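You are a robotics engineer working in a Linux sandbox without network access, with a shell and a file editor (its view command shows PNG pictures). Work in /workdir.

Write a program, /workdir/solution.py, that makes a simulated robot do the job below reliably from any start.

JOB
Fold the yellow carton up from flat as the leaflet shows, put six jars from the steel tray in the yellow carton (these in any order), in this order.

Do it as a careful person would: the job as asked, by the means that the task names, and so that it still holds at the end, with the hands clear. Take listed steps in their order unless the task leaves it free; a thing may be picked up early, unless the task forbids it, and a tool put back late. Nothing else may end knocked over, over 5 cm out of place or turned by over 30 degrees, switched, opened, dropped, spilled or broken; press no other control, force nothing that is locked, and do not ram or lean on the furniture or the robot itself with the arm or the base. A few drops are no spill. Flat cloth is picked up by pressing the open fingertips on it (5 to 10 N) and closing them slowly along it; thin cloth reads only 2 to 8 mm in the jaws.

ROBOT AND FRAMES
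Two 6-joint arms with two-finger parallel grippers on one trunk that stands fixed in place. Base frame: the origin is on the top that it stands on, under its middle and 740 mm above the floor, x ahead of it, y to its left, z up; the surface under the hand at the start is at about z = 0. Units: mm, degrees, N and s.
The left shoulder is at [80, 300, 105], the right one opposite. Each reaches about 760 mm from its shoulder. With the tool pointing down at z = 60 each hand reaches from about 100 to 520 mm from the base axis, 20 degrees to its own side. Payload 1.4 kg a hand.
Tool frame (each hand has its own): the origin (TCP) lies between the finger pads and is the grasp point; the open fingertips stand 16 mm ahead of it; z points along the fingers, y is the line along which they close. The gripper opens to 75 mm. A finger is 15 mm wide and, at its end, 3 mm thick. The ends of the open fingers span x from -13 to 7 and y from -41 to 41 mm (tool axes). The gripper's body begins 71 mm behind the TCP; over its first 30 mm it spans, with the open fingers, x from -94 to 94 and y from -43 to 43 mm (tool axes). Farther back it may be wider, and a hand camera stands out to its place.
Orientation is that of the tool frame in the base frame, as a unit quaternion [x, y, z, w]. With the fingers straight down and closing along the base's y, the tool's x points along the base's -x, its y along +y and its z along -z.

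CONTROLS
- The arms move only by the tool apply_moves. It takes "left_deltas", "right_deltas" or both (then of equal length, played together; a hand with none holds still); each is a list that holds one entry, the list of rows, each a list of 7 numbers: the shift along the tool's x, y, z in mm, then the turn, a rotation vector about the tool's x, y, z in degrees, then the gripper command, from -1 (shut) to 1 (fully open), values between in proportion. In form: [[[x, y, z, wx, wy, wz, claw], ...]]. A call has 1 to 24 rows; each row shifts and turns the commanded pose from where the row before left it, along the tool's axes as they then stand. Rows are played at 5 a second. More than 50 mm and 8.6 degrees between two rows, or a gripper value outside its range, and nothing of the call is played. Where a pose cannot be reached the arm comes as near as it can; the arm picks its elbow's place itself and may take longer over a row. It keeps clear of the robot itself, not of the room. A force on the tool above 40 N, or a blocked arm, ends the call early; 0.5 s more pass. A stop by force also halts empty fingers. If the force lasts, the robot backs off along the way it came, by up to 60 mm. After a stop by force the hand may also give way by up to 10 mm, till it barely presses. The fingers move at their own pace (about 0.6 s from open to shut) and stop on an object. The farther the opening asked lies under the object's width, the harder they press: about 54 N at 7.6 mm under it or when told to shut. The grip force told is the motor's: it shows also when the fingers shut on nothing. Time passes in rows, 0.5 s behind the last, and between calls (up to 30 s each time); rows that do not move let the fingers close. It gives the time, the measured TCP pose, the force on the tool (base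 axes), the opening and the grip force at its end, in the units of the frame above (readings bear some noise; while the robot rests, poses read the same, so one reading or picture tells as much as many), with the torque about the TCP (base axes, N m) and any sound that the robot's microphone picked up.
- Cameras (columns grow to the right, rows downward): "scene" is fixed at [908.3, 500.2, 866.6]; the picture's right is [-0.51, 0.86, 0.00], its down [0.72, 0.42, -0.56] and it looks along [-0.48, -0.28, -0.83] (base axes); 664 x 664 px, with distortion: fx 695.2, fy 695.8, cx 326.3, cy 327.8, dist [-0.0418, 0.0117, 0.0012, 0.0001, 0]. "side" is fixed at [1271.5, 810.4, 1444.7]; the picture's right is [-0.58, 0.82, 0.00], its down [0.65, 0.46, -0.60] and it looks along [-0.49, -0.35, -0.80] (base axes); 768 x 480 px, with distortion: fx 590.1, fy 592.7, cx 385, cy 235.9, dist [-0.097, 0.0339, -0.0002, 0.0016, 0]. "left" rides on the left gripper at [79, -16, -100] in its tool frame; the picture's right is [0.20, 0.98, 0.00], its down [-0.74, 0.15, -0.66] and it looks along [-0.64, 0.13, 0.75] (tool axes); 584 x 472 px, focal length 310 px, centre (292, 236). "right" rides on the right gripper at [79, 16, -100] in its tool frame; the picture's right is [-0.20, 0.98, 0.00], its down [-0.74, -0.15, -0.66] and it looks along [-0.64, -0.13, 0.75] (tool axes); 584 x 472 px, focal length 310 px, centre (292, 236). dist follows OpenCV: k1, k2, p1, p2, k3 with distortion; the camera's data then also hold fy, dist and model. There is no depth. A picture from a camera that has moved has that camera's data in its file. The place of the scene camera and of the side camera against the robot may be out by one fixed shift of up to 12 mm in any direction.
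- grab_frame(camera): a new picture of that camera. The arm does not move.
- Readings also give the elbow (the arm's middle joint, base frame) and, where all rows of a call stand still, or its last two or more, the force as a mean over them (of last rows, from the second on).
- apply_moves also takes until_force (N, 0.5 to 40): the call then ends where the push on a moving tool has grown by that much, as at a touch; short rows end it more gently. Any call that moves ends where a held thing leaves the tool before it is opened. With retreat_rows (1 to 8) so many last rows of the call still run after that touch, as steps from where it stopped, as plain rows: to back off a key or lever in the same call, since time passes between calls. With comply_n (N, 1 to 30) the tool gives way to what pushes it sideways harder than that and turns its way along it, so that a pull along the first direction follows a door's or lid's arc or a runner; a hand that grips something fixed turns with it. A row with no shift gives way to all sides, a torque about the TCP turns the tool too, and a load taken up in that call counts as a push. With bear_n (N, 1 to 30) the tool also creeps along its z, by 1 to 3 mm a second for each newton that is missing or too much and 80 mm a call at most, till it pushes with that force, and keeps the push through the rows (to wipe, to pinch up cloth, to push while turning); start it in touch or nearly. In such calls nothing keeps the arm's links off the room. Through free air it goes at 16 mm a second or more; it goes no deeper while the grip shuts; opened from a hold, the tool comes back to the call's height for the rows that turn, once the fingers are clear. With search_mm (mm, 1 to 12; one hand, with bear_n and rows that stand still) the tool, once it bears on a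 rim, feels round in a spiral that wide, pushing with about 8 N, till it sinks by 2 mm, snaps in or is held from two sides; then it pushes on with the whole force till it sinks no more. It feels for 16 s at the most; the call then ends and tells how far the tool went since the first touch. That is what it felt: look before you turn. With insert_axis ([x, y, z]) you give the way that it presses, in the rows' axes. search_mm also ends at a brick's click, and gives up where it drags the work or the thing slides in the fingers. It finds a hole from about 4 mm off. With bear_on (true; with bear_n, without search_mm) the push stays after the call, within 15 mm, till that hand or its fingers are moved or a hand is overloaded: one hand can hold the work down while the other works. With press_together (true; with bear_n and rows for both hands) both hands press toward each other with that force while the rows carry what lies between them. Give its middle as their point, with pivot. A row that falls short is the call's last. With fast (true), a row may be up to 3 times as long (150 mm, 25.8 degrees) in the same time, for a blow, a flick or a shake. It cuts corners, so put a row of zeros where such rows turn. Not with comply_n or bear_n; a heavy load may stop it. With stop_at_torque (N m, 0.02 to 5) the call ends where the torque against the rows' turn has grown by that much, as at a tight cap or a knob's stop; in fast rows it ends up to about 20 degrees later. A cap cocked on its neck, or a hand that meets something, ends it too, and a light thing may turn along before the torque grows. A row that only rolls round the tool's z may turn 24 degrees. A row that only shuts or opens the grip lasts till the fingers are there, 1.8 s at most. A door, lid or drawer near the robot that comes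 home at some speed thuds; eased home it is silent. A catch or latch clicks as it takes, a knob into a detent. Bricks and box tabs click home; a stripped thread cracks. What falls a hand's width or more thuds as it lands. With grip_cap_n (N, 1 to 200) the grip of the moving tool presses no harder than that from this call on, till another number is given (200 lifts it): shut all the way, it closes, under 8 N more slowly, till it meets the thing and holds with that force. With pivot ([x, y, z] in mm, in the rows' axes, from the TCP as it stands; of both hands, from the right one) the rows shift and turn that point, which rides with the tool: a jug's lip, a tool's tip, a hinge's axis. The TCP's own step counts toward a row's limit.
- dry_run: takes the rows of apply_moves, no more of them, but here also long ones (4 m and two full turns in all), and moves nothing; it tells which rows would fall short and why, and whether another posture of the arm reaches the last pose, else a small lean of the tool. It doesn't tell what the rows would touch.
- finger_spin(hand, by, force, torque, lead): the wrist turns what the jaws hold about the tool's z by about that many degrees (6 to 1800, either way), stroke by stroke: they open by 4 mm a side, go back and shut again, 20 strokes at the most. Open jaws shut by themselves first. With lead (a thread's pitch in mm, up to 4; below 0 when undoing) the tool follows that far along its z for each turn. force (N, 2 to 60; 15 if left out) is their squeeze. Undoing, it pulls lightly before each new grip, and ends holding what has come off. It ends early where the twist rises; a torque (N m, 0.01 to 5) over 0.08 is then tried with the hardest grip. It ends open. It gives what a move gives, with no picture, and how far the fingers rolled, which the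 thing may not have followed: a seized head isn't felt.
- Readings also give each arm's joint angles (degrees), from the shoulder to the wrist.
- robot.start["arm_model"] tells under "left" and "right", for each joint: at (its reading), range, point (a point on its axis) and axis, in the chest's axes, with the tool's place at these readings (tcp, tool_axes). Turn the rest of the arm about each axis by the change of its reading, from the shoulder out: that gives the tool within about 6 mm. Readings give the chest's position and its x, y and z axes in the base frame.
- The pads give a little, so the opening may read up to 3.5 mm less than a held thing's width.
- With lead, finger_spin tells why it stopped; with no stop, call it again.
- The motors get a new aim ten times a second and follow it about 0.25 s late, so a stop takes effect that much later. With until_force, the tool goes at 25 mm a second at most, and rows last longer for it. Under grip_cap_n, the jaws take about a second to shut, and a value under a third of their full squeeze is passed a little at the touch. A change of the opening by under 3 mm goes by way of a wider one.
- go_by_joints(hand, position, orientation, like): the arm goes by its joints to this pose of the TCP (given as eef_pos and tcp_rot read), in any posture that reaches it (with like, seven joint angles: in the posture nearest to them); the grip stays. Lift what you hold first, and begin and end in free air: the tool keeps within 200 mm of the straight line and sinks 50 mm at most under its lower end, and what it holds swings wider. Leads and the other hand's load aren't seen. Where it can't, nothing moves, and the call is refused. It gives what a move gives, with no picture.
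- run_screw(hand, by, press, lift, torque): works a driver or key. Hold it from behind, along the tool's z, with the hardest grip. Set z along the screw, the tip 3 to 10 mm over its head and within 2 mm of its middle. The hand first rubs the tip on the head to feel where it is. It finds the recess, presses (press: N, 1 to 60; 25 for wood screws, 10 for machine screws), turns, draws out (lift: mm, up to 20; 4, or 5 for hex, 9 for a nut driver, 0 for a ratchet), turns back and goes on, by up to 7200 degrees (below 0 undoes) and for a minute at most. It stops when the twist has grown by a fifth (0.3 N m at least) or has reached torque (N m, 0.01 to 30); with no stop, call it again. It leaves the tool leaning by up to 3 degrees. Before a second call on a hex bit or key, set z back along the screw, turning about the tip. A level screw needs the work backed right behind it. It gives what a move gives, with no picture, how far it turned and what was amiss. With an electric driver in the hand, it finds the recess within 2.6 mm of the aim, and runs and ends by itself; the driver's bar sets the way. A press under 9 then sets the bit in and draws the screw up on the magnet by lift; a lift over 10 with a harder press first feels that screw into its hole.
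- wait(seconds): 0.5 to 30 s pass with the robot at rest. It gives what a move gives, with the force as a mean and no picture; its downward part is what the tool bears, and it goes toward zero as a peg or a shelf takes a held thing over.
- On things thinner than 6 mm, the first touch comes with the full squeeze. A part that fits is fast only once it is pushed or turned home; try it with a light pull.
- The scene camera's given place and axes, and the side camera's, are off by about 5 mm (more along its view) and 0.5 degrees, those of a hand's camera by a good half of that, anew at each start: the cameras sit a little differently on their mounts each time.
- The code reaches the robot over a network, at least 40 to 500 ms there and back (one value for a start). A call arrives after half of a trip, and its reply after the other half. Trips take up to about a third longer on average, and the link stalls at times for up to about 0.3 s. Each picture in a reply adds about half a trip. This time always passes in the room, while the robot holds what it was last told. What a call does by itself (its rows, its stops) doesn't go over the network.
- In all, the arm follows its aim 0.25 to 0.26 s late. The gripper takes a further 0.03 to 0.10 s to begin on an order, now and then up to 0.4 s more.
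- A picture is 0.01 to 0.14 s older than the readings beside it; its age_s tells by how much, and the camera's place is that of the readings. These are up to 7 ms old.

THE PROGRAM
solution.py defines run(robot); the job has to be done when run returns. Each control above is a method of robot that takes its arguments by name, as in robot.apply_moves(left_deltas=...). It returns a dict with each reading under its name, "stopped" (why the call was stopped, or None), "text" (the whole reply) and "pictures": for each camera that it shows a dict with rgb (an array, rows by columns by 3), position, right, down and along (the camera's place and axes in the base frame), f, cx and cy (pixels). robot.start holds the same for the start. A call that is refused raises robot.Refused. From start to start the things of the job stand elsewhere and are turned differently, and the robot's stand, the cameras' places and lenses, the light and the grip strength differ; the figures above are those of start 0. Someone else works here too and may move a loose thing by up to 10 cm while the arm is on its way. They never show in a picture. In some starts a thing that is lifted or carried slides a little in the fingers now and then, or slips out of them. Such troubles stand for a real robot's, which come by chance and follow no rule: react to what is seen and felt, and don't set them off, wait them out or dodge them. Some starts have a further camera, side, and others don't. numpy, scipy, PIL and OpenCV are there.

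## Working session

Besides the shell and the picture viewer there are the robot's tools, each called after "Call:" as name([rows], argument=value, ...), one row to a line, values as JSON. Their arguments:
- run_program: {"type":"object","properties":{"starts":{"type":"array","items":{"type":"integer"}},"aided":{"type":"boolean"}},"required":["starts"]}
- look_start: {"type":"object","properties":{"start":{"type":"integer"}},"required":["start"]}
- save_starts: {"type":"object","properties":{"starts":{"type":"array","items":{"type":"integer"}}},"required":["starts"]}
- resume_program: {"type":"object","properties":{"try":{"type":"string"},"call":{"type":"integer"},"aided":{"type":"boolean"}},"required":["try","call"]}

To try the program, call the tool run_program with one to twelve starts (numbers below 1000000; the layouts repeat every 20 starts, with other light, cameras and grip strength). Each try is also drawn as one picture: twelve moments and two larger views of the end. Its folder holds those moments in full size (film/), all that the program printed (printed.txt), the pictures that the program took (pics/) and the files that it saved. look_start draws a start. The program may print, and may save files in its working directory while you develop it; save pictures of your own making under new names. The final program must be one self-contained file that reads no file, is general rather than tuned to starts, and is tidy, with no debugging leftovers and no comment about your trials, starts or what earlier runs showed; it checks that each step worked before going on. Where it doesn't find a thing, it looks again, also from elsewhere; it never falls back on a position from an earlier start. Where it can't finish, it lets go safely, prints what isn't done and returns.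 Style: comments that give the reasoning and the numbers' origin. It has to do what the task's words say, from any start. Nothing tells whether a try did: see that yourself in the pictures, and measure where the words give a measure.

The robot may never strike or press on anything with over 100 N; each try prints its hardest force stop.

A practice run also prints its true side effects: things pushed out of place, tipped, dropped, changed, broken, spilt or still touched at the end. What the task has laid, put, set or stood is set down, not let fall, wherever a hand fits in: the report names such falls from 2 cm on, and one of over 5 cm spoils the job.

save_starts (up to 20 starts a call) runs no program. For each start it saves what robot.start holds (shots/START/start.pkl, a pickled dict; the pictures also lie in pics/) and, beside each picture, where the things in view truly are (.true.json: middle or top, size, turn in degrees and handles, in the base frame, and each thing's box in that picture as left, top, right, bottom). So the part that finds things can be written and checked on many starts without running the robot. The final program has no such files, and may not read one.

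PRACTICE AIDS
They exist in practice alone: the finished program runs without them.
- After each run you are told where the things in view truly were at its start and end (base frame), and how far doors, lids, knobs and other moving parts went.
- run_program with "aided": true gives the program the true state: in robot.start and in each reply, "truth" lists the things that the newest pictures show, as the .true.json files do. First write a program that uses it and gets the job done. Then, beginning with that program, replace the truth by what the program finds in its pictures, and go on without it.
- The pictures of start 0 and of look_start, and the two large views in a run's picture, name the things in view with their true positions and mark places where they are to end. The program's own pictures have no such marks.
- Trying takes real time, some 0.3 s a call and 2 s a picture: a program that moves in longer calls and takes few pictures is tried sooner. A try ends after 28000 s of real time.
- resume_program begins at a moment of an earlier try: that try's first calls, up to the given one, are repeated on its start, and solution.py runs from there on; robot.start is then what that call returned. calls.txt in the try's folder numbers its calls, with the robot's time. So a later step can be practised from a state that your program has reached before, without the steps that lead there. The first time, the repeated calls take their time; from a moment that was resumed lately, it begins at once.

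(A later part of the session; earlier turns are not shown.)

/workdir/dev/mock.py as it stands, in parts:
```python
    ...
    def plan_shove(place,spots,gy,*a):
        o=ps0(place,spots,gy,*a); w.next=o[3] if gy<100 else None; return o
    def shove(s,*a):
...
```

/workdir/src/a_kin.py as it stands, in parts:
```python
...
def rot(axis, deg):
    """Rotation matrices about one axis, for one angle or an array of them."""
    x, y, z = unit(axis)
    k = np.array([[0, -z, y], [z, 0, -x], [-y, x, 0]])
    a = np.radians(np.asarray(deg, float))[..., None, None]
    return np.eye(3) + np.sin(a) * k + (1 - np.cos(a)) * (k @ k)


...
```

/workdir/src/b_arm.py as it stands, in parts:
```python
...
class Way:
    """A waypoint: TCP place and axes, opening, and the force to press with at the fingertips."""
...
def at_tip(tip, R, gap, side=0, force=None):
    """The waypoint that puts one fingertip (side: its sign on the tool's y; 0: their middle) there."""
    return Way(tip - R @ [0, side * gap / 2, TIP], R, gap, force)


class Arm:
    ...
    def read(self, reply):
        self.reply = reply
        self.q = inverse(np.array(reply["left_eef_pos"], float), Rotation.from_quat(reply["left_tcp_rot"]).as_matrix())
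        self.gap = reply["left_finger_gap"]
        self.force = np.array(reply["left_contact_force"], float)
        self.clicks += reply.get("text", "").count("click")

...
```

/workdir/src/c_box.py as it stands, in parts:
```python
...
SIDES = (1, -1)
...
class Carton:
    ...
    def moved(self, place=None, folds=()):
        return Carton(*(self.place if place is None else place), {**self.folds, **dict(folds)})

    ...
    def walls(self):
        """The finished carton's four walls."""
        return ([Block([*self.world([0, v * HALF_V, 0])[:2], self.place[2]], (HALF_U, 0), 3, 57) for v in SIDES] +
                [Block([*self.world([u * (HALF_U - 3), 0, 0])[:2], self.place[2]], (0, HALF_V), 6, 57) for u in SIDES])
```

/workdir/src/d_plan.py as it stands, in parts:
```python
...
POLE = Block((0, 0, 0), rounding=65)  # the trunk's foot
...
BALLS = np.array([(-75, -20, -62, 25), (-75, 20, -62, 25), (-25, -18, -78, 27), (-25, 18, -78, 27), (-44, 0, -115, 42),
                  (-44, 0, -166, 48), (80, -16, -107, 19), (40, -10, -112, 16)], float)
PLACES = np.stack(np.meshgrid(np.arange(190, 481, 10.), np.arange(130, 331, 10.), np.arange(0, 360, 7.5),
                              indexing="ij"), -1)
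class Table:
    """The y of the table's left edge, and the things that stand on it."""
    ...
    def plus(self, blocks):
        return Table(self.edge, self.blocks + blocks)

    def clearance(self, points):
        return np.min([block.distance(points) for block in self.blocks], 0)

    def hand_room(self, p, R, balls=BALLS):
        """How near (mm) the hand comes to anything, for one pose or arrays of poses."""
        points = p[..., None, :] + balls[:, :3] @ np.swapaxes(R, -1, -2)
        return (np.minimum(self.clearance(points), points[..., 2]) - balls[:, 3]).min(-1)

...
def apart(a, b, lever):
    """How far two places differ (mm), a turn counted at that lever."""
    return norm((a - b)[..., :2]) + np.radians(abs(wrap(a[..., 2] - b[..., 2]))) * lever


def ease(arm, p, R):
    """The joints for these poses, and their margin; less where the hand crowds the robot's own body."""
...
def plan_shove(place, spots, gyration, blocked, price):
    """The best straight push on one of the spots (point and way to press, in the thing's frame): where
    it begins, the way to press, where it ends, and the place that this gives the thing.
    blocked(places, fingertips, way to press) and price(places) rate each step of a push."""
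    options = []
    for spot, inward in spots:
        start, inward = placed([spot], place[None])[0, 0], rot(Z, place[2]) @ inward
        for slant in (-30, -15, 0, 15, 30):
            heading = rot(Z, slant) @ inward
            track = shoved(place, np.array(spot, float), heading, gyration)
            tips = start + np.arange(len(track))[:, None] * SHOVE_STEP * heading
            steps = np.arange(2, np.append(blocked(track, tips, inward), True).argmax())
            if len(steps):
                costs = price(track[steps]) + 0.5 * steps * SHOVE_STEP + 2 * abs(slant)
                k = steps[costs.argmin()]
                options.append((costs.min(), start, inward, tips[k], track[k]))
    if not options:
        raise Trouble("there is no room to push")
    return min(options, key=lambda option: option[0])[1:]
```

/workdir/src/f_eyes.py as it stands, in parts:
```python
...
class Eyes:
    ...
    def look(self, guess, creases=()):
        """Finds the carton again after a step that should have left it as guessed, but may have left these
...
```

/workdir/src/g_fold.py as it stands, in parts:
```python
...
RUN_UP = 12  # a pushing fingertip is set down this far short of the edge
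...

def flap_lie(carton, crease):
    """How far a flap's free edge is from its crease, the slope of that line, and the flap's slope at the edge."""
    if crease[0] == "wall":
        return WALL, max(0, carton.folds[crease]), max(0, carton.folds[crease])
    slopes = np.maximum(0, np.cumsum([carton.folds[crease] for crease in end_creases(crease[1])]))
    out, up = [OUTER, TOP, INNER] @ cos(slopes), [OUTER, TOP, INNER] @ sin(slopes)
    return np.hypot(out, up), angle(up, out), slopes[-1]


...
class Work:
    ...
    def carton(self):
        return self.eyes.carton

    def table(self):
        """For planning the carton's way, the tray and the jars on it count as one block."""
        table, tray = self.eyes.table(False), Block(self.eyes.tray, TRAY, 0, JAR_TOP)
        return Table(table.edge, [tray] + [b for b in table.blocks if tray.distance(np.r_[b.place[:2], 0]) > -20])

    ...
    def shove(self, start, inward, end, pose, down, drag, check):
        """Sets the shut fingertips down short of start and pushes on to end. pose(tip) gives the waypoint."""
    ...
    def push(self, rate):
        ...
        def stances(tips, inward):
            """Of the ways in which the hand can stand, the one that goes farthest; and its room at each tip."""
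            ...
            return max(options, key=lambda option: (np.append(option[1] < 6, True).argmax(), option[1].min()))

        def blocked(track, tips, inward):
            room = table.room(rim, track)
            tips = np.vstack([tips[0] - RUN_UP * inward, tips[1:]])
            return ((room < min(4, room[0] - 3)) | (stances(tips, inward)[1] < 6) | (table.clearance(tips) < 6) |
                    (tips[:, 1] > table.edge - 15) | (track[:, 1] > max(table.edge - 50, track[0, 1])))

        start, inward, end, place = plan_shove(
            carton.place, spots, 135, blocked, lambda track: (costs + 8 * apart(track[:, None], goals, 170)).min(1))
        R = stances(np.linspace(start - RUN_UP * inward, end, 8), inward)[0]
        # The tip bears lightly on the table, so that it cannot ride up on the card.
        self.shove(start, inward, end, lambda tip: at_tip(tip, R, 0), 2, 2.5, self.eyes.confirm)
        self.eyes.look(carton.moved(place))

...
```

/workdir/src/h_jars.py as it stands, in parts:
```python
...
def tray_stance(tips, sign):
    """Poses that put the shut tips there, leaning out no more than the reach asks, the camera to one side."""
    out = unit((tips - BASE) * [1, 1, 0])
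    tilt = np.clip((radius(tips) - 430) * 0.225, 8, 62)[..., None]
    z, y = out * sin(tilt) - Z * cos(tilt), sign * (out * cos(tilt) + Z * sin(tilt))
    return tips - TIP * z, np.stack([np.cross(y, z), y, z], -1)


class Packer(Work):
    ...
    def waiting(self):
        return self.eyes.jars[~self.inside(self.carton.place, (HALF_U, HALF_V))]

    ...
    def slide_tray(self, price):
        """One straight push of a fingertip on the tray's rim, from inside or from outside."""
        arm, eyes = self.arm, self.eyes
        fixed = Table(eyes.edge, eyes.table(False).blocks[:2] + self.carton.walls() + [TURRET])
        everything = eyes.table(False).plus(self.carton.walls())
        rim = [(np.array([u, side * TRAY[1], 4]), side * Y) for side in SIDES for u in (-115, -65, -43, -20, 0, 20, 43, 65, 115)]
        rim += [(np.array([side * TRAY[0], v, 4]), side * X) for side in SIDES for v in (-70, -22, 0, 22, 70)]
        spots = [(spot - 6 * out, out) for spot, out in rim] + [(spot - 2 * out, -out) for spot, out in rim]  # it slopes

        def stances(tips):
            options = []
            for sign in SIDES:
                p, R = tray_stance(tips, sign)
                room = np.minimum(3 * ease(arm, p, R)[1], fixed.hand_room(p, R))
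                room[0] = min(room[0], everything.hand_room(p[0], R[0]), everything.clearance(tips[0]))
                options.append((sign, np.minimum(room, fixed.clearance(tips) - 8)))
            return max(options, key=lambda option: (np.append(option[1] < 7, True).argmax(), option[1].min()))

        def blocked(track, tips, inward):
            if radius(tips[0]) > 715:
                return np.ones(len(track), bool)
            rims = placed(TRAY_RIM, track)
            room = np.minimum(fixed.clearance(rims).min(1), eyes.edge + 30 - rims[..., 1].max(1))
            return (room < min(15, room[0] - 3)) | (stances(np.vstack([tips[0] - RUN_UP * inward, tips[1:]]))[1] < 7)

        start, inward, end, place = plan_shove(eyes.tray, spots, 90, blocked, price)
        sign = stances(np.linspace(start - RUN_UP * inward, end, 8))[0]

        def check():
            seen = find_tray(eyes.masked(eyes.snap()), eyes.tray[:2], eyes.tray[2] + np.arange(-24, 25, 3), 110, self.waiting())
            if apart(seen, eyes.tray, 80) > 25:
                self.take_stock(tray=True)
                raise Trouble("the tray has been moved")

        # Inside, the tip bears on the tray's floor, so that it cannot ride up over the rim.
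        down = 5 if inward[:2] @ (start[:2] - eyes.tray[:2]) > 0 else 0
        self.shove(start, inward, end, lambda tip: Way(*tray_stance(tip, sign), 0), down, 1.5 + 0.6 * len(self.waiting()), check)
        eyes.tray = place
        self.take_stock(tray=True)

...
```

```bash
cd /workdir && python3 - <<'P'
def sub(f,a,b,n=1):
    s=open(f).read(); assert s.count(a)>=1,(f,a); open(f,'w').write(s.replace(a,b))
f='src/d_plan.py'
sub(f,'''    """The best straight push on one of the spots (point and way to press, in the thing's frame): where
    it begins, the way to press, where it ends, and the place that this gives the thing.
''','''    """The best straight push on one of the spots (point and way to press, in the thing's frame):
    the places that it takes the thing through, the fingertip's points, and the way to press.
''')
sub(f,"options.append((costs.min(), start, inward, tips[k], track[k]))","options.append((costs.min(), track[:k + 1], tips[:k + 1], inward))")
sub(f,"""PLACES = np.stack(""","""FLANKS = np.array([(-2, 0, 4, 8), (-15, 0, -15, 16), (-36, 0, -40, 20)], float)  # the shut fingers, which widen to one side
PLACES = np.stack(""")
f='src/g_fold.py'
sub(f,"""        start, inward, end, place = plan_shove(
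            carton.place, spots, 135, blocked, lambda track: (costs + 8 * apart(track[:, None], goals, 170)).min(1))
        R = stances(np.linspace(start - RUN_UP * inward, end, 8), inward)[0]
""","""        track, tips, inward = plan_shove(
            carton.place, spots, 135, blocked, lambda track: (costs + 8 * apart(track[:, None], goals, 170)).min(1))
        R = stances(run_up(tips, inward), inward)[0]
""")
sub(f,"""self.shove(start, inward, end, lambda tip: at_tip(tip, R, 0), 2, 2.5, self.eyes.confirm)
        self.eyes.look(carton.moved(place))""","""self.shove(tips[0], inward, tips[-1], lambda tip: at_tip(tip, R, 0), 2, 2.5, self.eyes.confirm)
        self.eyes.look(carton.moved(track[-1]))""")
sub(f,"            tips = np.vstack([tips[0] - RUN_UP * inward, tips[1:]])\n","            tips = run_up(tips, inward)\n")
sub(f,"def flap_lie(","""def run_up(tips, inward):
    return np.vstack([tips[0] - RUN_UP * inward, tips[1:]])


def flap_lie(""")
f='src/h_jars.py'
sub(f,"""        everything = eyes.table(False).plus(self.carton.walls())
""","""        jars = Table(eyes.edge, eyes.table(False).blocks[2:] + [POLE])
""")
sub(f,"""        def stances(tips):
            options = []
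            for sign in SIDES:
                p, R = tray_stance(tips, sign)
                room = np.minimum(3 * ease(arm, p, R)[1], fixed.hand_room(p, R))
                room[0] = min(room[0], everything.hand_room(p[0], R[0]), everything.clearance(tips[0]))
                options.append((sign, np.minimum(room, fixed.clearance(tips) - 8)))
""","""        def stances(track, tips):
            \"\"\"The side for the camera that lets the hand go farthest; and its room at each tip.\"\"\"
            options, back = [], rot(Z, eyes.tray[2] - track[:, 2])  # the jars ride along with the tray
            for sign in SIDES:
                p, R = tray_stance(tips, sign)
                riding = np.einsum("nij,nj->ni", back, p - track * [1, 1, 0]) + eyes.tray * [1, 1, 0]
                options.append((sign, np.min([3 * ease(arm, p, R)[1], fixed.hand_room(p, R), fixed.clearance(tips) - 8,
                                              jars.hand_room(riding, back @ R, np.vstack([BALLS, FLANKS + [0, 0, -4, 0]]))], 0)))
""")
sub(f,"(stances(np.vstack([tips[0] - RUN_UP * inward, tips[1:]]))[1] < 7)","(stances(track, run_up(tips, inward))[1] < 7)")
sub(f,"""        start, inward, end, place = plan_shove(eyes.tray, spots, 90, blocked, price)
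        sign = stances(np.linspace(start - RUN_UP * inward, end, 8))[0]
""","""        track, tips, inward = plan_shove(eyes.tray, spots, 90, blocked, price)
        sign = stances(track, run_up(tips, inward))[0]
""")
sub(f,"""        down = 5 if inward[:2] @ (start[:2] - eyes.tray[:2]) > 0 else 0
        self.shove(start, inward, end, lambda tip: Way(*tray_stance(tip, sign), 0), down, 1.5 + 0.6 * len(self.waiting()), check)
        eyes.tray = place
""","""        down = 5 if inward[:2] @ (tips[0, :2] - eyes.tray[:2]) > 0 else 0
        drag = 1.5 + 0.6 * len(self.waiting())
        self.shove(tips[0], inward, tips[-1], lambda tip: Way(*tray_stance(tip, sign), 0), down, drag, check)
        eyes.tray = track[-1]
""")
sub(f,"FLANKS + [0, 0, -4, 0]","FLANKS")
sub('src/d_plan.py',"[(-2, 0, 4, 8), (-15","[(-4, 0, 0, 8), (-15")
sub('dev/mock.py',"w.next=o[3] if","w.next=o[0][-1] if")
P
./L 9 165 172 200 | head -3; grep -n 'shove' runs/030_start9/log.txt | sed -n 1,30p | cut -c1-140 | grep -A7 'shove \[651'
```

```text
 165 see [322,222,255] sh1.00 j6 moved[0,0,0] 0.4s err[2,-2,0] e--:-6 jars [681,51][1,1] [686,-36][0,2] [761,144][-1,1] [766,57][0,2] [771,-30][-1,2] [676,139][0,1]
 tray [724,54,91] packed 0
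>> draw_tray @165 cpu60
190:  shove [651,187,4] [544,365,4]
191:166 431s shove [467,240,154] e[-1,2,-1] f[-5,1,-3] g0.0 | [320,222,-105] w+86 e++90 e-+90 e--90 o-90 t-80 i-99
192:167 434s shove [642,181,59] e[1,3,3] f[1,0,2] g0.0 | [320,222,-105] w+86 e++90 e-+90 o-90 t-80 i-99
193:169 441s shove [571,334,22] e[38,-18,27] f[0,-4,4] g0.0 | [320,222,-105] w+86 e-+90 e--90 o-90 t-80 i-99
194:170 442s shove [551,368,23] e[36,-16,24] f[-2,-4,4] g0.0 | [320,222,-105] w+86 e-+90 e--90 o-90 t-80 i-99
195:171 444s shove [556,363,62] e[1,0,-6] f[-4,0,-2] g0.0 | [320,222,-105] w+86 e-+90 e--90 o-90 t-80 i-99
359:  shove [557,364,4] [665,195,4]
360:312 718s shove [549,376,61] e[-3,1,2] f[-10,-1,-2] g0.0 | [320,222,-105] w+86 e-+90 e--90 o-90 t-80 i-99
--
363:316 728s shove [651,208,64] e[-1,5,-4] f[-1,0,-3] g0.0 | [320,222,-105] w+86 e++90 e-+90 o-90 t-80 i-99
377:  shove [565,363,4] [666,199,4]
378:327 754s shove [556,379,61] e[-4,5,2] f[2,0,2] g0.0 | [320,222,-105] w+86 e-+90 e--90 o-90 t-80 i-99
379:329 761s shove [643,228,24] e[-1,10,5] f[-6,2,0] g0.0 | [320,222,-105] w+86 e++90 e-+90 o-90 t-80 i-99
380:330 762s shove [655,203,23] e[-2,9,4] f[-2,1,0] g0.0 | [320,222,-105] w+86 e-+90 o-90 t-80 i-99
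381:331 764s shove [650,216,66] e[-2,8,-2] f[3,-1,-2] g0.0 | [320,222,-105] w+86 e++90 e-+90 o-90 t-80 i-99
395:  shove [564,359,4] [669,198,4]
396:342 793s shove [557,376,63] e[-2,5,4] f[-5,-2,0] g0.2 | [320,222,-105] w+86 e-+90 e--90 o-90 t-80 i-99
```

```bash
cd /workdir && wc -l src/*.py && ls runs 2>/dev/null | tail -5; ls
```

```text
  132 src/a_kin.py
  149 src/b_arm.py
  103 src/c_box.py
  177 src/d_plan.py
  389 src/e_see.py
  122 src/f_eyes.py
  531 src/g_fold.py
  212 src/h_jars.py
   12 src/i_main.py
 1827 total
030_start4
030_start5
030_start7
030_start8
030_start9
L
S
dev
mk.sh
pics
runs
shots
solution.py
src
src_old1
src_old2
start0
v
```

```bash
cd /workdir && cat src/a_kin.py src/b_arm.py
```

```text
import itertools
import re

import cv2
import numpy as np
from scipy import ndimage, optimize, sparse
from scipy.sparse import csgraph
from scipy.spatial.transform import Rotation

X, Y, Z = np.eye(3)


class Trouble(Exception):
    """A step could not be done; the message says which."""


# ---------------------------------------------------------------- geometry

def sin(deg):
    return np.sin(np.radians(deg))


def cos(deg):
    return np.cos(np.radians(deg))


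def angle(y, x):
    return np.degrees(np.arctan2(y, x))


def wrap(deg):
    return (deg + 180) % 360 - 180


def norm(v):
    return np.linalg.norm(v, axis=-1)


def unit(v):
    v = np.asarray(v, float)
    return v / norm(v)[..., None]


def rot(axis, deg):
    """Rotation matrices about one axis, for one angle or an array of them."""
    x, y, z = unit(axis)
    k = np.array([[0, -z, y], [z, 0, -x], [-y, x, 0]])
    a = np.radians(np.asarray(deg, float))[..., None, None]
    return np.eye(3) + np.sin(a) * k + (1 - np.cos(a)) * (k @ k)


def rotvec(R):
    return np.degrees(Rotation.from_matrix(R).as_rotvec())


def from_rotvec(w):
    return Rotation.from_rotvec(np.radians(w)).as_matrix()


def tool(z, y):
    """The tool's axes for fingers that point along z and close along y."""
    z = unit(z)
    y = unit(y - z * np.dot(y, z))
    return np.column_stack([np.cross(y, z), y, z])


def span(a, b, step):
    """Even steps from a (left out) to b, none longer than step."""
    return np.linspace(a, b, max(1, int(np.ceil(abs(b - a) / step))) + 1)[1:]


# ---------------------------------------------------------------- kinematics
# Lengths and ranges of the left arm, as robot.start["arm_model"] gives them.
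# Its third joint never moves and is left out here.

BASE = np.array([60., 300, 0])
UPPER_ARM, FOREARM, ELBOW_BEND = 264, np.hypot(245, 60), angle(60, 245)
WRIST_TO_TCP = np.array([44, 0, 166.3])
Q_MIN = np.array([-148, -88, ELBOW_BEND + 12, -88, 2, -118.])  # elbow kept off the stretched pose
Q_MAX = np.array([173, 118, 175, 88, 178, 118.])
DOWN = np.diag([-1., 1, -1])
TIP = 16  # the fingertips stand this far ahead of the TCP
STIFFNESS = np.array([80, 80, 80, 20, 10, 10.])  # N m/rad, from the arm's give under a known force


def chain(q):
    """TCP place and axes, and each joint's point and axis."""
    r1 = rot(Z, -q[0])
    shoulder = BASE + r1 @ [20, 0, 105]
    elbow = shoulder + r1 @ rot(Y, q[1]) @ [0, 0, UPPER_ARM]
    fore = elbow + r1 @ rot(Y, q[1] + q[2] - 90) @ [245, 0, 60]
    r4 = r1 @ rot(Y, q[1] + q[2] + q[3] - 180)
    wrist = fore + r4 @ [0, 0, -74]
    r5 = r4 @ rot(X, q[4] - 90)
    R = r5 @ rot(Z, q[5]) @ DOWN
    points = np.array([BASE, shoulder, elbow, fore, wrist, wrist])
    axes = np.array([-Z, r1[:, 1], r1[:, 1], r1[:, 1], r4[:, 0], r5[:, 2]])
    return wrist + R @ WRIST_TO_TCP, R, points, axes


def forward(q):
    return chain(q)[:2]


def inverse(p, R):
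    """Joint angles (elbow up) for one pose or arrays of poses; NaN out of reach."""
    x, y, z = np.moveaxis(p - R @ WRIST_TO_TCP - BASE, -1, 0)
    out = np.hypot(x, y)
    # The tool's axes as seen along and across the arm's own plane.
    along = (x * R[..., 0, 2] + y * R[..., 1, 2]) / out
    across = (x[..., None] * R[..., 1, :] - y[..., None] * R[..., 0, :]) / out[..., None]
    pitch = angle(along, R[..., 2, 2]) % 360
    r, h = out - 20 - 74 * sin(pitch), z - 105 - 74 * cos(pitch)
    c = (r * r + h * h - UPPER_ARM ** 2 - FOREARM ** 2) / (2 * UPPER_ARM * FOREARM)
    bend = np.degrees(np.arccos(np.where(abs(c) <= 1, c, np.nan)))
    q2 = angle(r, h) - angle(FOREARM * sin(bend), UPPER_ARM + FOREARM * cos(bend))
    q3 = bend + ELBOW_BEND
    q5 = 90 + np.degrees(np.arcsin(np.clip(across[..., 2], -1, 1)))
    return np.stack([-angle(y, x), q2, q3, pitch - q2 - q3, q5, angle(-across[..., 0], across[..., 1])], -1)


def margin(q):
    """Degrees left to the nearest joint limit."""
    return np.nan_to_num(np.minimum(q - Q_MIN, Q_MAX - q).min(-1), nan=-99)


def give(q, force, at):
    """How far the soft joints must be led on for the arm to press with that force there."""
    _, _, points, axes = chain(q)
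    return np.degrees((np.cross((at - points) / 1000, force) * axes).sum(1) / STIFFNESS)


# ---------------------------------------------------------------- the arm

class Way:
    """A waypoint: TCP place and axes, opening, and the force to press with at the fingertips."""

    def __init__(self, p, R, gap=None, force=None):
        self.p, self.R, self.gap, self.force = np.array(p, float), R, gap, force

    def but(self, shift=(0, 0, 0), back=0, gap=None, force=None):
        return Way(self.p + shift - back * self.R[:, 2], self.R, self.gap if gap is None else gap, force)


def at_tip(tip, R, gap, side=0, force=None):
    """The waypoint that puts one fingertip (side: its sign on the tool's y; 0: their middle) there."""
    return Way(tip - R @ [0, side * gap / 2, TIP], R, gap, force)


class Arm:
    """The left arm, moved in true coordinates: its readings corrected by the joints' zero errors."""

    def __init__(self, robot):
        self.robot = robot
        self.zero, self.shift, self.clicks = np.zeros(6), np.zeros(3), 0
        self.read(robot.start)
        self.aim_q, self.aim_gap = self.q, 75

    def read(self, reply):
        self.reply = reply
        self.q = inverse(np.array(reply["left_eef_pos"], float), Rotation.from_quat(reply["left_tcp_rot"]).as_matrix())
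        self.gap = reply["left_finger_gap"]
        self.force = np.array(reply["left_contact_force"], float)
        self.clicks += reply.get("text", "").count("click")

    def pose(self, q):
        p, R = forward(q + self.zero)
        return Way(p + self.shift, R)

    @property
    def now(self):
        return self.pose(self.q)

    @property
    def aim(self):
        return self.pose(self.aim_q)

    def joints(self, p, R):
        return inverse(p - self.shift, R) - self.zero

    def room(self, ways):
        return margin(self.joints(np.array([w.p for w in ways]), np.array([w.R for w in ways]))).min()

    def eased(self, way):
        """The wrist cannot point down high up or far out: lean the fingers outward till it can.
        Failing that, the nearest pose that the joints allow."""
        out = unit((way.p - BASE) * [1, 1, 0])
        leans = rot(np.cross(out, Z), np.arange(0, 70, 2)) @ way.R
        for pull in (0, 25, 50, 100):
            q = self.joints(way.p - pull * out, leans)
            k = np.minimum(margin(q), 1.5).argmax()
            if margin(q[k]) > -30:
                break
        else:
            raise Trouble("a pose is out of the arm's reach")
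        return self.pose(np.clip(q[k], Q_MIN + 1, Q_MAX - 1)).but(gap=way.gap)

    def play(self, ways, insist=False, **options):
        """Goes through the waypoints, joint by joint between them. False if the robot stopped early.
        With insist it goes on where it only stopped because card slid in the jaws."""
        rows, q0, gap = [], self.aim_q, self.aim_gap
        for index, way in enumerate(ways):
            q = self.joints(way.p, way.R)
            if margin(q) < -3:
                raise Trouble("a pose is out of the arm's reach")
            if way.force is not None:
                q = q + give(q + self.zero, way.force, way.p + TIP * way.R[:, 2] - self.shift)
            q = np.clip(q, Q_MIN + 0.4, Q_MAX - 0.4)
            gap = gap if way.gap is None else float(np.clip(way.gap, 0, 75))
            for n in itertools.count(1):
                qs = np.linspace(q0, q, n + 1)
                poses = [forward(x) for x in qs]
                steps = [np.r_[Ra.T @ (pb - pa), rotvec(Ra.T @ Rb)] for (pa, Ra), (pb, Rb) in zip(poses, poses[1:])]
                if all(norm(s[:3]) < 45 and norm(s[3:]) < 8.55 for s in steps):  # a row's limits
                    break
            rows += [([*map(float, s), gap / 37.5 - 1], x, gap, index) for s, x in zip(steps, qs[1:])]
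            q0 = q
        for i in range(0, len(rows), 24):
            part = rows[i:i + 24]
            _, self.aim_q, self.aim_gap, _ = part[-1]
            self.read(self.robot.apply_moves(left_deltas=[[row[0] for row in part]], **options))
            text = self.reply["text"]
            if self.reply["stopped"] or "out of reach" in text:
                row = re.search(r"in row (\d+)", text)
                _, _, self.aim_gap, index = part[min(int(row[1]), len(part)) - 1 if row else -1]
                self.aim_q = self.q  # the robot has dropped the rest of the command
                return insist and "left the tool" in text and self.play(ways[index:], True, **options)
        return True

    def line(self, a, b, step=25, turn=8):
        """Waypoints along the straight line from a to b."""
        w = rotvec(a.R.T @ b.R)
        n = int(max(1, np.ceil(norm(b.p - a.p) / step), np.ceil(norm(w) / turn)))
        return [Way(a.p + (b.p - a.p) * k / n, a.R @ from_rotvec(w * k / n), b.gap, b.force) for k in range(1, n + 1)]

    def glide(self, a, b, step=25):
        """As line, for free air, where a waypoint may be eased."""
        return [way if self.room([way]) > 0 else self.eased(way) for way in self.line(a, b, step)]

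    def route(self, goal, clear):
        """Waypoints to the goal, joint by joint, with the whole hand at least `clear` high on the way."""
        start = self.aim
        qs = np.linspace(self.aim_q, self.joints(goal.p, goal.R), 40)
        if np.isnan(qs).any():
            raise Trouble("a pose is out of the arm's reach")
        ways, last = [], start
        for q in qs[1:-1]:
            way = self.pose(q)
            free = min(norm((way.p - start.p)[:2]), norm((way.p - goal.p)[:2]))
            free += 0.5 * min(norm(rotvec(start.R.T @ way.R)), norm(rotvec(goal.R.T @ way.R)))
            low = min(lowest(start), lowest(goal))
            way.p[2] += max(0, min(clear, low + 2 * free) - lowest(way))
            way.gap = goal.gap
            ways.append(self.eased(way))
        kept = []
        for way, ahead in zip(ways, ways[1:] + [goal]):
            if norm(ahead.p - last.p) > 44 or norm(rotvec(last.R.T @ ahead.R)) > 8.4:
                kept.append(way)
                last = way
        return kept + [goal]

    def withdraw(self):
        """Opens the fingers and draws them back and up, out of whatever they were at."""
        here = self.now.but(gap=min(75, self.gap + 30))
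        back = self.eased(here.but(back=50 * (lowest(here) < 110)))
        up = self.eased(back.but(max(0, 110 - lowest(back)) * Z))
        self.play([here, here] + self.glide(here, back) + self.glide(back, up), insist=True, grip_cap_n=200)

    def wait(self, seconds):
        self.read(self.robot.wait(seconds=seconds))


# The corners of the open fingertips and of the gripper's body, in tool axes, as the task gives them.
HAND = np.array([[x, y, TIP] for x in (-13, 7) for y in (-41, 41)] +
                [[x, y, -71] for x in (-94, 94) for y in (-43, 43)], float)


def lowest(way):
    return way.p[2] + (HAND @ way.R[2]).min()
```

```bash
cd /workdir && cat src/c_box.py src/d_plan.py
```

```text
# ---------------------------------------------------------------- the carton
# Its frame: origin under the floor's middle, u along the long side, v across, z up.
# The blank's measures (mm) are read off pictures of it lying flat.

CARD = 3
HALF_U, HALF_V = 130.5, 91.5  # the floor, to its creases
WALL, EAR_ROOT, EAR = 52.9, 127.3, 87.3  # a long wall's height and half length; an ear's length
OUTER, TOP, INNER = 53.5, 7, 50.6  # an end: outer wall, the strip on top, inner wall without its tabs
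SIDES = (1, -1)
# Each panel's outline: along its crease, and away from it.
OUTLINES = {
    "wall": [(-EAR_ROOT, 0), (EAR_ROOT, 0), (EAR_ROOT, WALL), (-EAR_ROOT, WALL)],
    "ear": [(2.9, 0), (50.5, 0), (46.5, 63), (35.5, EAR), (2.9, EAR)],
    "outer": [(-92.7, 0), (92.7, 0), (92.7, OUTER), (-92.7, OUTER)],
    "top": [(-90, 0), (90, 0), (90, TOP), (-90, TOP)],
    "inner": [(-89, 0), (89, 0), (86.5, INNER), (-86.5, INNER)],
}
TAB = [(32, INNER), (65, INNER), (65, INNER + 3), (32, INNER + 3)]
CREASES = ([("wall", v) for v in SIDES] + [("ear", u, v) for u in SIDES for v in SIDES] +
           [(name, u) for u in SIDES for name in ("outer", "top", "inner")])


class Hinge:
    """A crease in the carton's frame: a point on it, its direction, and the way the unfolded flap
    points (out) and folds to (up)."""

    def __init__(self, point, along, out, up):
        self.point, self.along, self.out, self.up = np.array(point, float), along, out, up

    def flap(self, deg):
        """The flap's direction and its inner face's normal when folded by deg."""
        return self.out * cos(deg) + self.up * sin(deg), self.up * cos(deg) - self.out * sin(deg)

    def next(self, deg, length):
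        """The parallel crease at the far side of the flap."""
        out, up = self.flap(deg)
        return Hinge(self.point + length * out, self.along, out, up)

    def grip(self, deg, radius, place, sign, pitch, gap=0):
        """Fingers astride the flap, their tips `radius` from the crease and `place` along it.
        They may lean along the crease by pitch; sign tells which finger is inside."""
        out, up = self.flap(deg)
        R = tool(self.along * sin(pitch) - out * cos(pitch), sign * up)
        return at_tip(self.point + place * self.along + radius * out, R, gap)


class Carton:
    """Where the carton lies and how far each crease is folded."""

    def __init__(self, x, y, yaw, folds=None):
        self.place = np.array([x, y, yaw], float)
        self.folds = dict(folds or dict.fromkeys(CREASES, 0.))

    def moved(self, place=None, folds=()):
        return Carton(*(self.place if place is None else place), {**self.folds, **dict(folds)})

    def world(self, points):
        return np.asarray(points, float) @ rot(Z, self.place[2]).T + [*self.place[:2], 0]

    def ways(self, ways):
        """Waypoints in the carton's frame, turned into the base frame."""
        R = rot(Z, self.place[2])
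        return [Way(self.world(w.p), R @ w.R, w.gap, None if w.force is None else R @ w.force) for w in ways]

    def hinge(self, crease):
        name, side = crease[:2]
        if name == "wall":
            return Hinge([0, side * HALF_V, CARD / 2], X, side * Y, Z)
        if name == "ear":
            wall = ("wall", crease[2])
            hinge = self.hinge(wall)
            out, up = hinge.flap(self.folds[wall])
            return Hinge(hinge.point + side * EAR_ROOT * X, out, side * X, up)
        if name == "outer":
            return Hinge([side * HALF_U, 0, CARD / 2], Y, side * X, Z)
        below, length = (("outer", side), OUTER) if name == "top" else (("top", side), TOP)
        return self.hinge(below).next(self.folds[below], length)

    def panels(self):
        """Each panel's corners, in the middle of the card, and its inner face's normal."""
        floor = [[u * HALF_U, v * HALF_V, CARD / 2] for u, v in ((1, 1), (-1, 1), (-1, -1), (1, -1))]
        panels = {("floor",): (np.array(floor), Z)}
        for crease in CREASES:
            hinge = self.hinge(crease)
            out, up = hinge.flap(self.folds[crease])
            panels[crease] = hinge.point + np.array(OUTLINES[crease[0]]) @ [hinge.along, out], up
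            for v in SIDES * (crease[0] == "inner"):
                panels["tab", crease[1], v] = hinge.point + np.array(TAB) @ [v * hinge.along, out], up
        return panels

    def rim(self):
        """Points along the edges of the flaps, which hem in the floor, at most 45 mm apart."""
        points = np.vstack([np.linspace(a, b, int(norm(b - a) / 45) + 2)[1:]
                            for name, (corners, _) in self.panels().items() if name[0] not in ("floor", "top", "tab")
                            for a, b in zip(corners, np.roll(corners, 1, 0))])
        return points[np.sort(np.unique(np.round(points / [14, 14, 30]), axis=0, return_index=True)[1])]

    def walls(self):
        """The finished carton's four walls."""
        return ([Block([*self.world([0, v * HALF_V, 0])[:2], self.place[2]], (HALF_U, 0), 3, 57) for v in SIDES] +
                [Block([*self.world([u * (HALF_U - 3), 0, 0])[:2], self.place[2]], (0, HALF_V), 6, 57) for u in SIDES])


# ---------------------------------------------------------------- room on the table

class Block:
    """An upright thing to keep clear of: a rectangle at a place (x, y, yaw), grown all round by a rounding.
    With lean it slopes back, toward its own -y."""

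    def __init__(self, place, half=(0, 0), rounding=0, height=999, lean=0):
        self.place, self.half, self.rounding, self.height, self.lean = place, half, rounding, height, lean

    def distance(self, points):
        x, y, z = points[..., 0] - self.place[0], points[..., 1] - self.place[1], points[..., 2]
        c, s = cos(self.place[2]), sin(self.place[2])
        u, v = abs(c * x + s * y) - self.half[0], abs(c * y - s * x + self.lean * z) - self.half[1]
        flat = np.hypot(np.maximum(u, 0), np.maximum(v, 0)) + np.minimum(np.maximum(u, v), 0) - self.rounding
        return np.where(z > self.height, np.hypot(np.maximum(flat, 0), z - self.height), flat)


POLE = Block((0, 0, 0), rounding=65)  # the trunk's foot
TURRET = Block(BASE, rounding=52, height=150)  # the arm's own foot and shoulder; only flat card passes under them
# The robot keeps its hand off the beam that carries the arms. How far, by dry runs: fingers, camera, gripper's body.
BEAM = Block((BASE[0], 0, 0), (0, 400), height=105)
KEEP_OFF = (((0, 0, 0), 80), ((79, -16, -100), 85), ((-44, 0, -90), 112))
# Balls that fill the hand (tool x, y, z and radius): rails, motor, wrist, the camera and its bracket.
BALLS = np.array([(-75, -20, -62, 25), (-75, 20, -62, 25), (-25, -18, -78, 27), (-25, 18, -78, 27), (-44, 0, -115, 42),
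                  (-44, 0, -166, 48), (80, -16, -107, 19), (40, -10, -112, 16)], float)
FLANKS = np.array([(-4, 0, 0, 8), (-15, 0, -15, 16), (-36, 0, -40, 20)], float)  # the shut fingers, which widen to one side
PLACES = np.stack(np.meshgrid(np.arange(190, 481, 10.), np.arange(130, 331, 10.), np.arange(0, 360, 7.5),
                              indexing="ij"), -1)


class Table:
    """The y of the table's left edge, and the things that stand on it."""

    def __init__(self, edge, blocks):
        self.edge, self.blocks = edge, blocks

    def plus(self, blocks):
        return Table(self.edge, self.blocks + blocks)

    def clearance(self, points):
        return np.min([block.distance(points) for block in self.blocks], 0)

    def hand_room(self, p, R, balls=BALLS):
        """How near (mm) the hand comes to anything, for one pose or arrays of poses."""
        points = p[..., None, :] + balls[:, :3] @ np.swapaxes(R, -1, -2)
        return (np.minimum(self.clearance(points), points[..., 2]) - balls[:, 3]).min(-1)

    def room(self, rim, places):
        """How near (mm) the card's rim comes to anything, for the carton at each of these places."""
        room = np.empty(len(places))
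        for i in range(0, len(places), 3000):
            points = placed(rim, places[i:i + 3000])
            turret = TURRET.distance(points)
            turret = np.where(rim[:, 2] > 6, turret, np.maximum(turret, 8))  # flat card may pass, but rather not
            room[i:i + 3000] = np.minimum(self.clearance(points), turret).min(1)
        return np.minimum(room, self.edge - 40 - places[:, 1])  # its weight must stay well over the table


def placed(points, places):
    """Points of a thing's own frame in the base frame, for each of several places."""
    return np.asarray(points, float) @ rot(Z, -places[:, 2]) + (places * [1, 1, 0])[:, None]


def apart(a, b, lever):
    """How far two places differ (mm), a turn counted at that lever."""
    return norm((a - b)[..., :2]) + np.radians(abs(wrap(a[..., 2] - b[..., 2]))) * lever


def ease(arm, p, R):
    """The joints for these poses, and their margin; less where the hand crowds the robot's own body."""
    q = arm.joints(p, R)
    crowded = np.minimum(norm(p[..., :2] - BASE[:2]) - 140, norm((p - R @ WRIST_TO_TCP - BASE)[..., :2]) - 90)
    for part, clear in KEEP_OFF:
        crowded = np.minimum(crowded, BEAM.distance(p + R @ part) - clear)
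    return q, np.minimum(margin(q), crowded / 5)


def reach(arm, table, ways, places):
    """The least margin (degrees, or 3 mm of room for each) over waypoints of the carton's frame, for several places."""
    room, alive, roll = np.full(len(places), 99.), np.arange(len(places)), np.nan
    turns = rot(Z, places[:, 2])
    for way in ways:
        p, R = turns[alive] @ way.p + places[alive] * [1, 1, 0], turns[alive] @ way.R
        q, spare = ease(arm, p, R)
        spare[abs(q[:, 5] - roll) > 120] = -99  # the roll cannot wrap round
        ok = spare > 0
        if way.p[2] > 25:  # lower than that, the hand works beyond the table's edge
            spare[ok] = np.minimum(spare[ok], table.hand_room(p[ok], R[ok], BALLS[[0, 1, 5, 6]]) / 3 + 1)
        room[alive] = np.minimum(room[alive], spare)
        alive, roll = alive[ok], q[ok, 5]
    return room


def best_style(arm, table, job, styles, places):
    """job(*style) gives waypoints; the style that suits each place best, and the margin it leaves.
    A style's last entry is its pitch, of which less is better."""
    rooms = np.array([reach(arm, table, job(*style), places) for style in styles])
    best = (np.minimum(rooms, 8) - 0.06 * np.abs(np.array(styles)[:, -1:])).argmax(0)
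    return best, rooms[best, np.arange(len(places))]


def plan_carry(arm, table, carton, grips, goal_cost):
    """The cheapest way to slide the carton to a good place, as legs of (grip, places); none if there is no way.
    goal_cost(places) is infinite where the next step cannot be done."""
    places = PLACES.reshape(-1, 3)
    room = table.room(carton.rim(), places)
    near = apart(places, carton.place, 85)
    keep = np.flatnonzero((room > -12) | ((near < near.min() + 50) & (room > -30)))
    places, room, near, n = places[keep], room[keep], near[keep], len(keep)
    index = np.full(PLACES.shape[:3], -1, np.int32)
    index.flat[keep] = np.arange(n)
    toll = 1 + np.maximum(0, 30 - room) ** 2 / 100 + 50 * (room < 0)  # it brushes past a thing only as a last resort
    padded = np.pad(np.pad(index, ((1, 1), (1, 1), (0, 0)), constant_values=-1), ((0, 0), (0, 0), (1, 1)), "wrap")
    cells = np.array(np.unravel_index(keep, index.shape)) + 1
    source, links = n * (len(grips) + 1), []
    for k, grip in enumerate(grips, 1):  # layer 0: let go; layer k: held by grip k
        spare = reach(arm, table, [grip, grip.but(back=25)], np.vstack([places, carton.place]))
        ok = spare[:-1] > 3
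        here = np.flatnonzero(ok).astype(np.int32)
        for step in itertools.product((-1, 0, 1), repeat=3):
            there = padded[tuple(cells[:, here] + np.array(step)[:, None])]
            good = (there >= 0) & ok[there] & any(step)
            length = norm(np.array(step) * [10, 10, 15])
            links.append((k * n + here[good], k * n + there[good], length * toll[there[good]]))
        links += [(here, k * n + here, np.full(len(here), 400.)), (k * n + here, here, np.ones(len(here)))]
        first = here[(near[here] < near.min() + 15) & (spare[-1] > 0.5)]
        links.append((np.full_like(first, source), k * n + first, 3 * near[first] + 1))
    a, b, cost = map(np.concatenate, zip(*links))
    graph = sparse.csr_matrix((cost, (a, b)), shape=(source + 1, source + 1))
    total, before = csgraph.dijkstra(graph, indices=source, return_predecessors=True)
    goals = np.flatnonzero(np.isfinite(total[:n]) & (room > 0))
    total = total[goals] + goal_cost(places[goals]) + 30 * toll[goals]
    if not np.isfinite(total).any():
        return []
    node, path = goals[total.argmin()], []
    while node != source:
        path.insert(0, node)
        node = before[node]
    return [(grips[k - 1], places[[node % n for node in nodes]])
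            for k, nodes in itertools.groupby(path, lambda node: node // n) if k]


SHOVE_STEP = 8


def shoved(place, spot, heading, gyration):
    """The places that a flat thing goes through while a finger that sticks to it pushes straight on.
    gyration: the mean distance of its friction from its middle."""
    track = [np.array(place, float)]
    for _ in range(26):
        lever = rot(Z, track[-1][2]) @ spot
        turn = (lever[0] * heading[1] - lever[1] * heading[0]) * SHOVE_STEP / (gyration ** 2 + lever @ lever)
        track.append(track[-1] + [*(heading[:2] * SHOVE_STEP + turn * lever[1::-1] * [1, -1]), np.degrees(turn)])
    return np.array(track)


def plan_shove(place, spots, gyration, blocked, price):
    """The best straight push on one of the spots (point and way to press, in the thing's frame):
    the places that it takes the thing through, the fingertip's points, and the way to press.
    blocked(places, fingertips, way to press) and price(places) rate each step of a push."""
    options = []
    for spot, inward in spots:
        start, inward = placed([spot], place[None])[0, 0], rot(Z, place[2]) @ inward
        for slant in (-30, -15, 0, 15, 30):
            heading = rot(Z, slant) @ inward
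            track = shoved(place, np.array(spot, float), heading, gyration)
            tips = start + np.arange(len(track))[:, None] * SHOVE_STEP * heading
            steps = np.arange(2, np.append(blocked(track, tips, inward), True).argmax())
            if len(steps):
                costs = price(track[steps]) + 0.5 * steps * SHOVE_STEP + 2 * abs(slant)
                k = steps[costs.argmin()]
                options.append((costs.min(), track[:k + 1], tips[:k + 1], inward))
    if not options:
        raise Trouble("there is no room to push")
    return min(options, key=lambda option: option[0])[1:]
```

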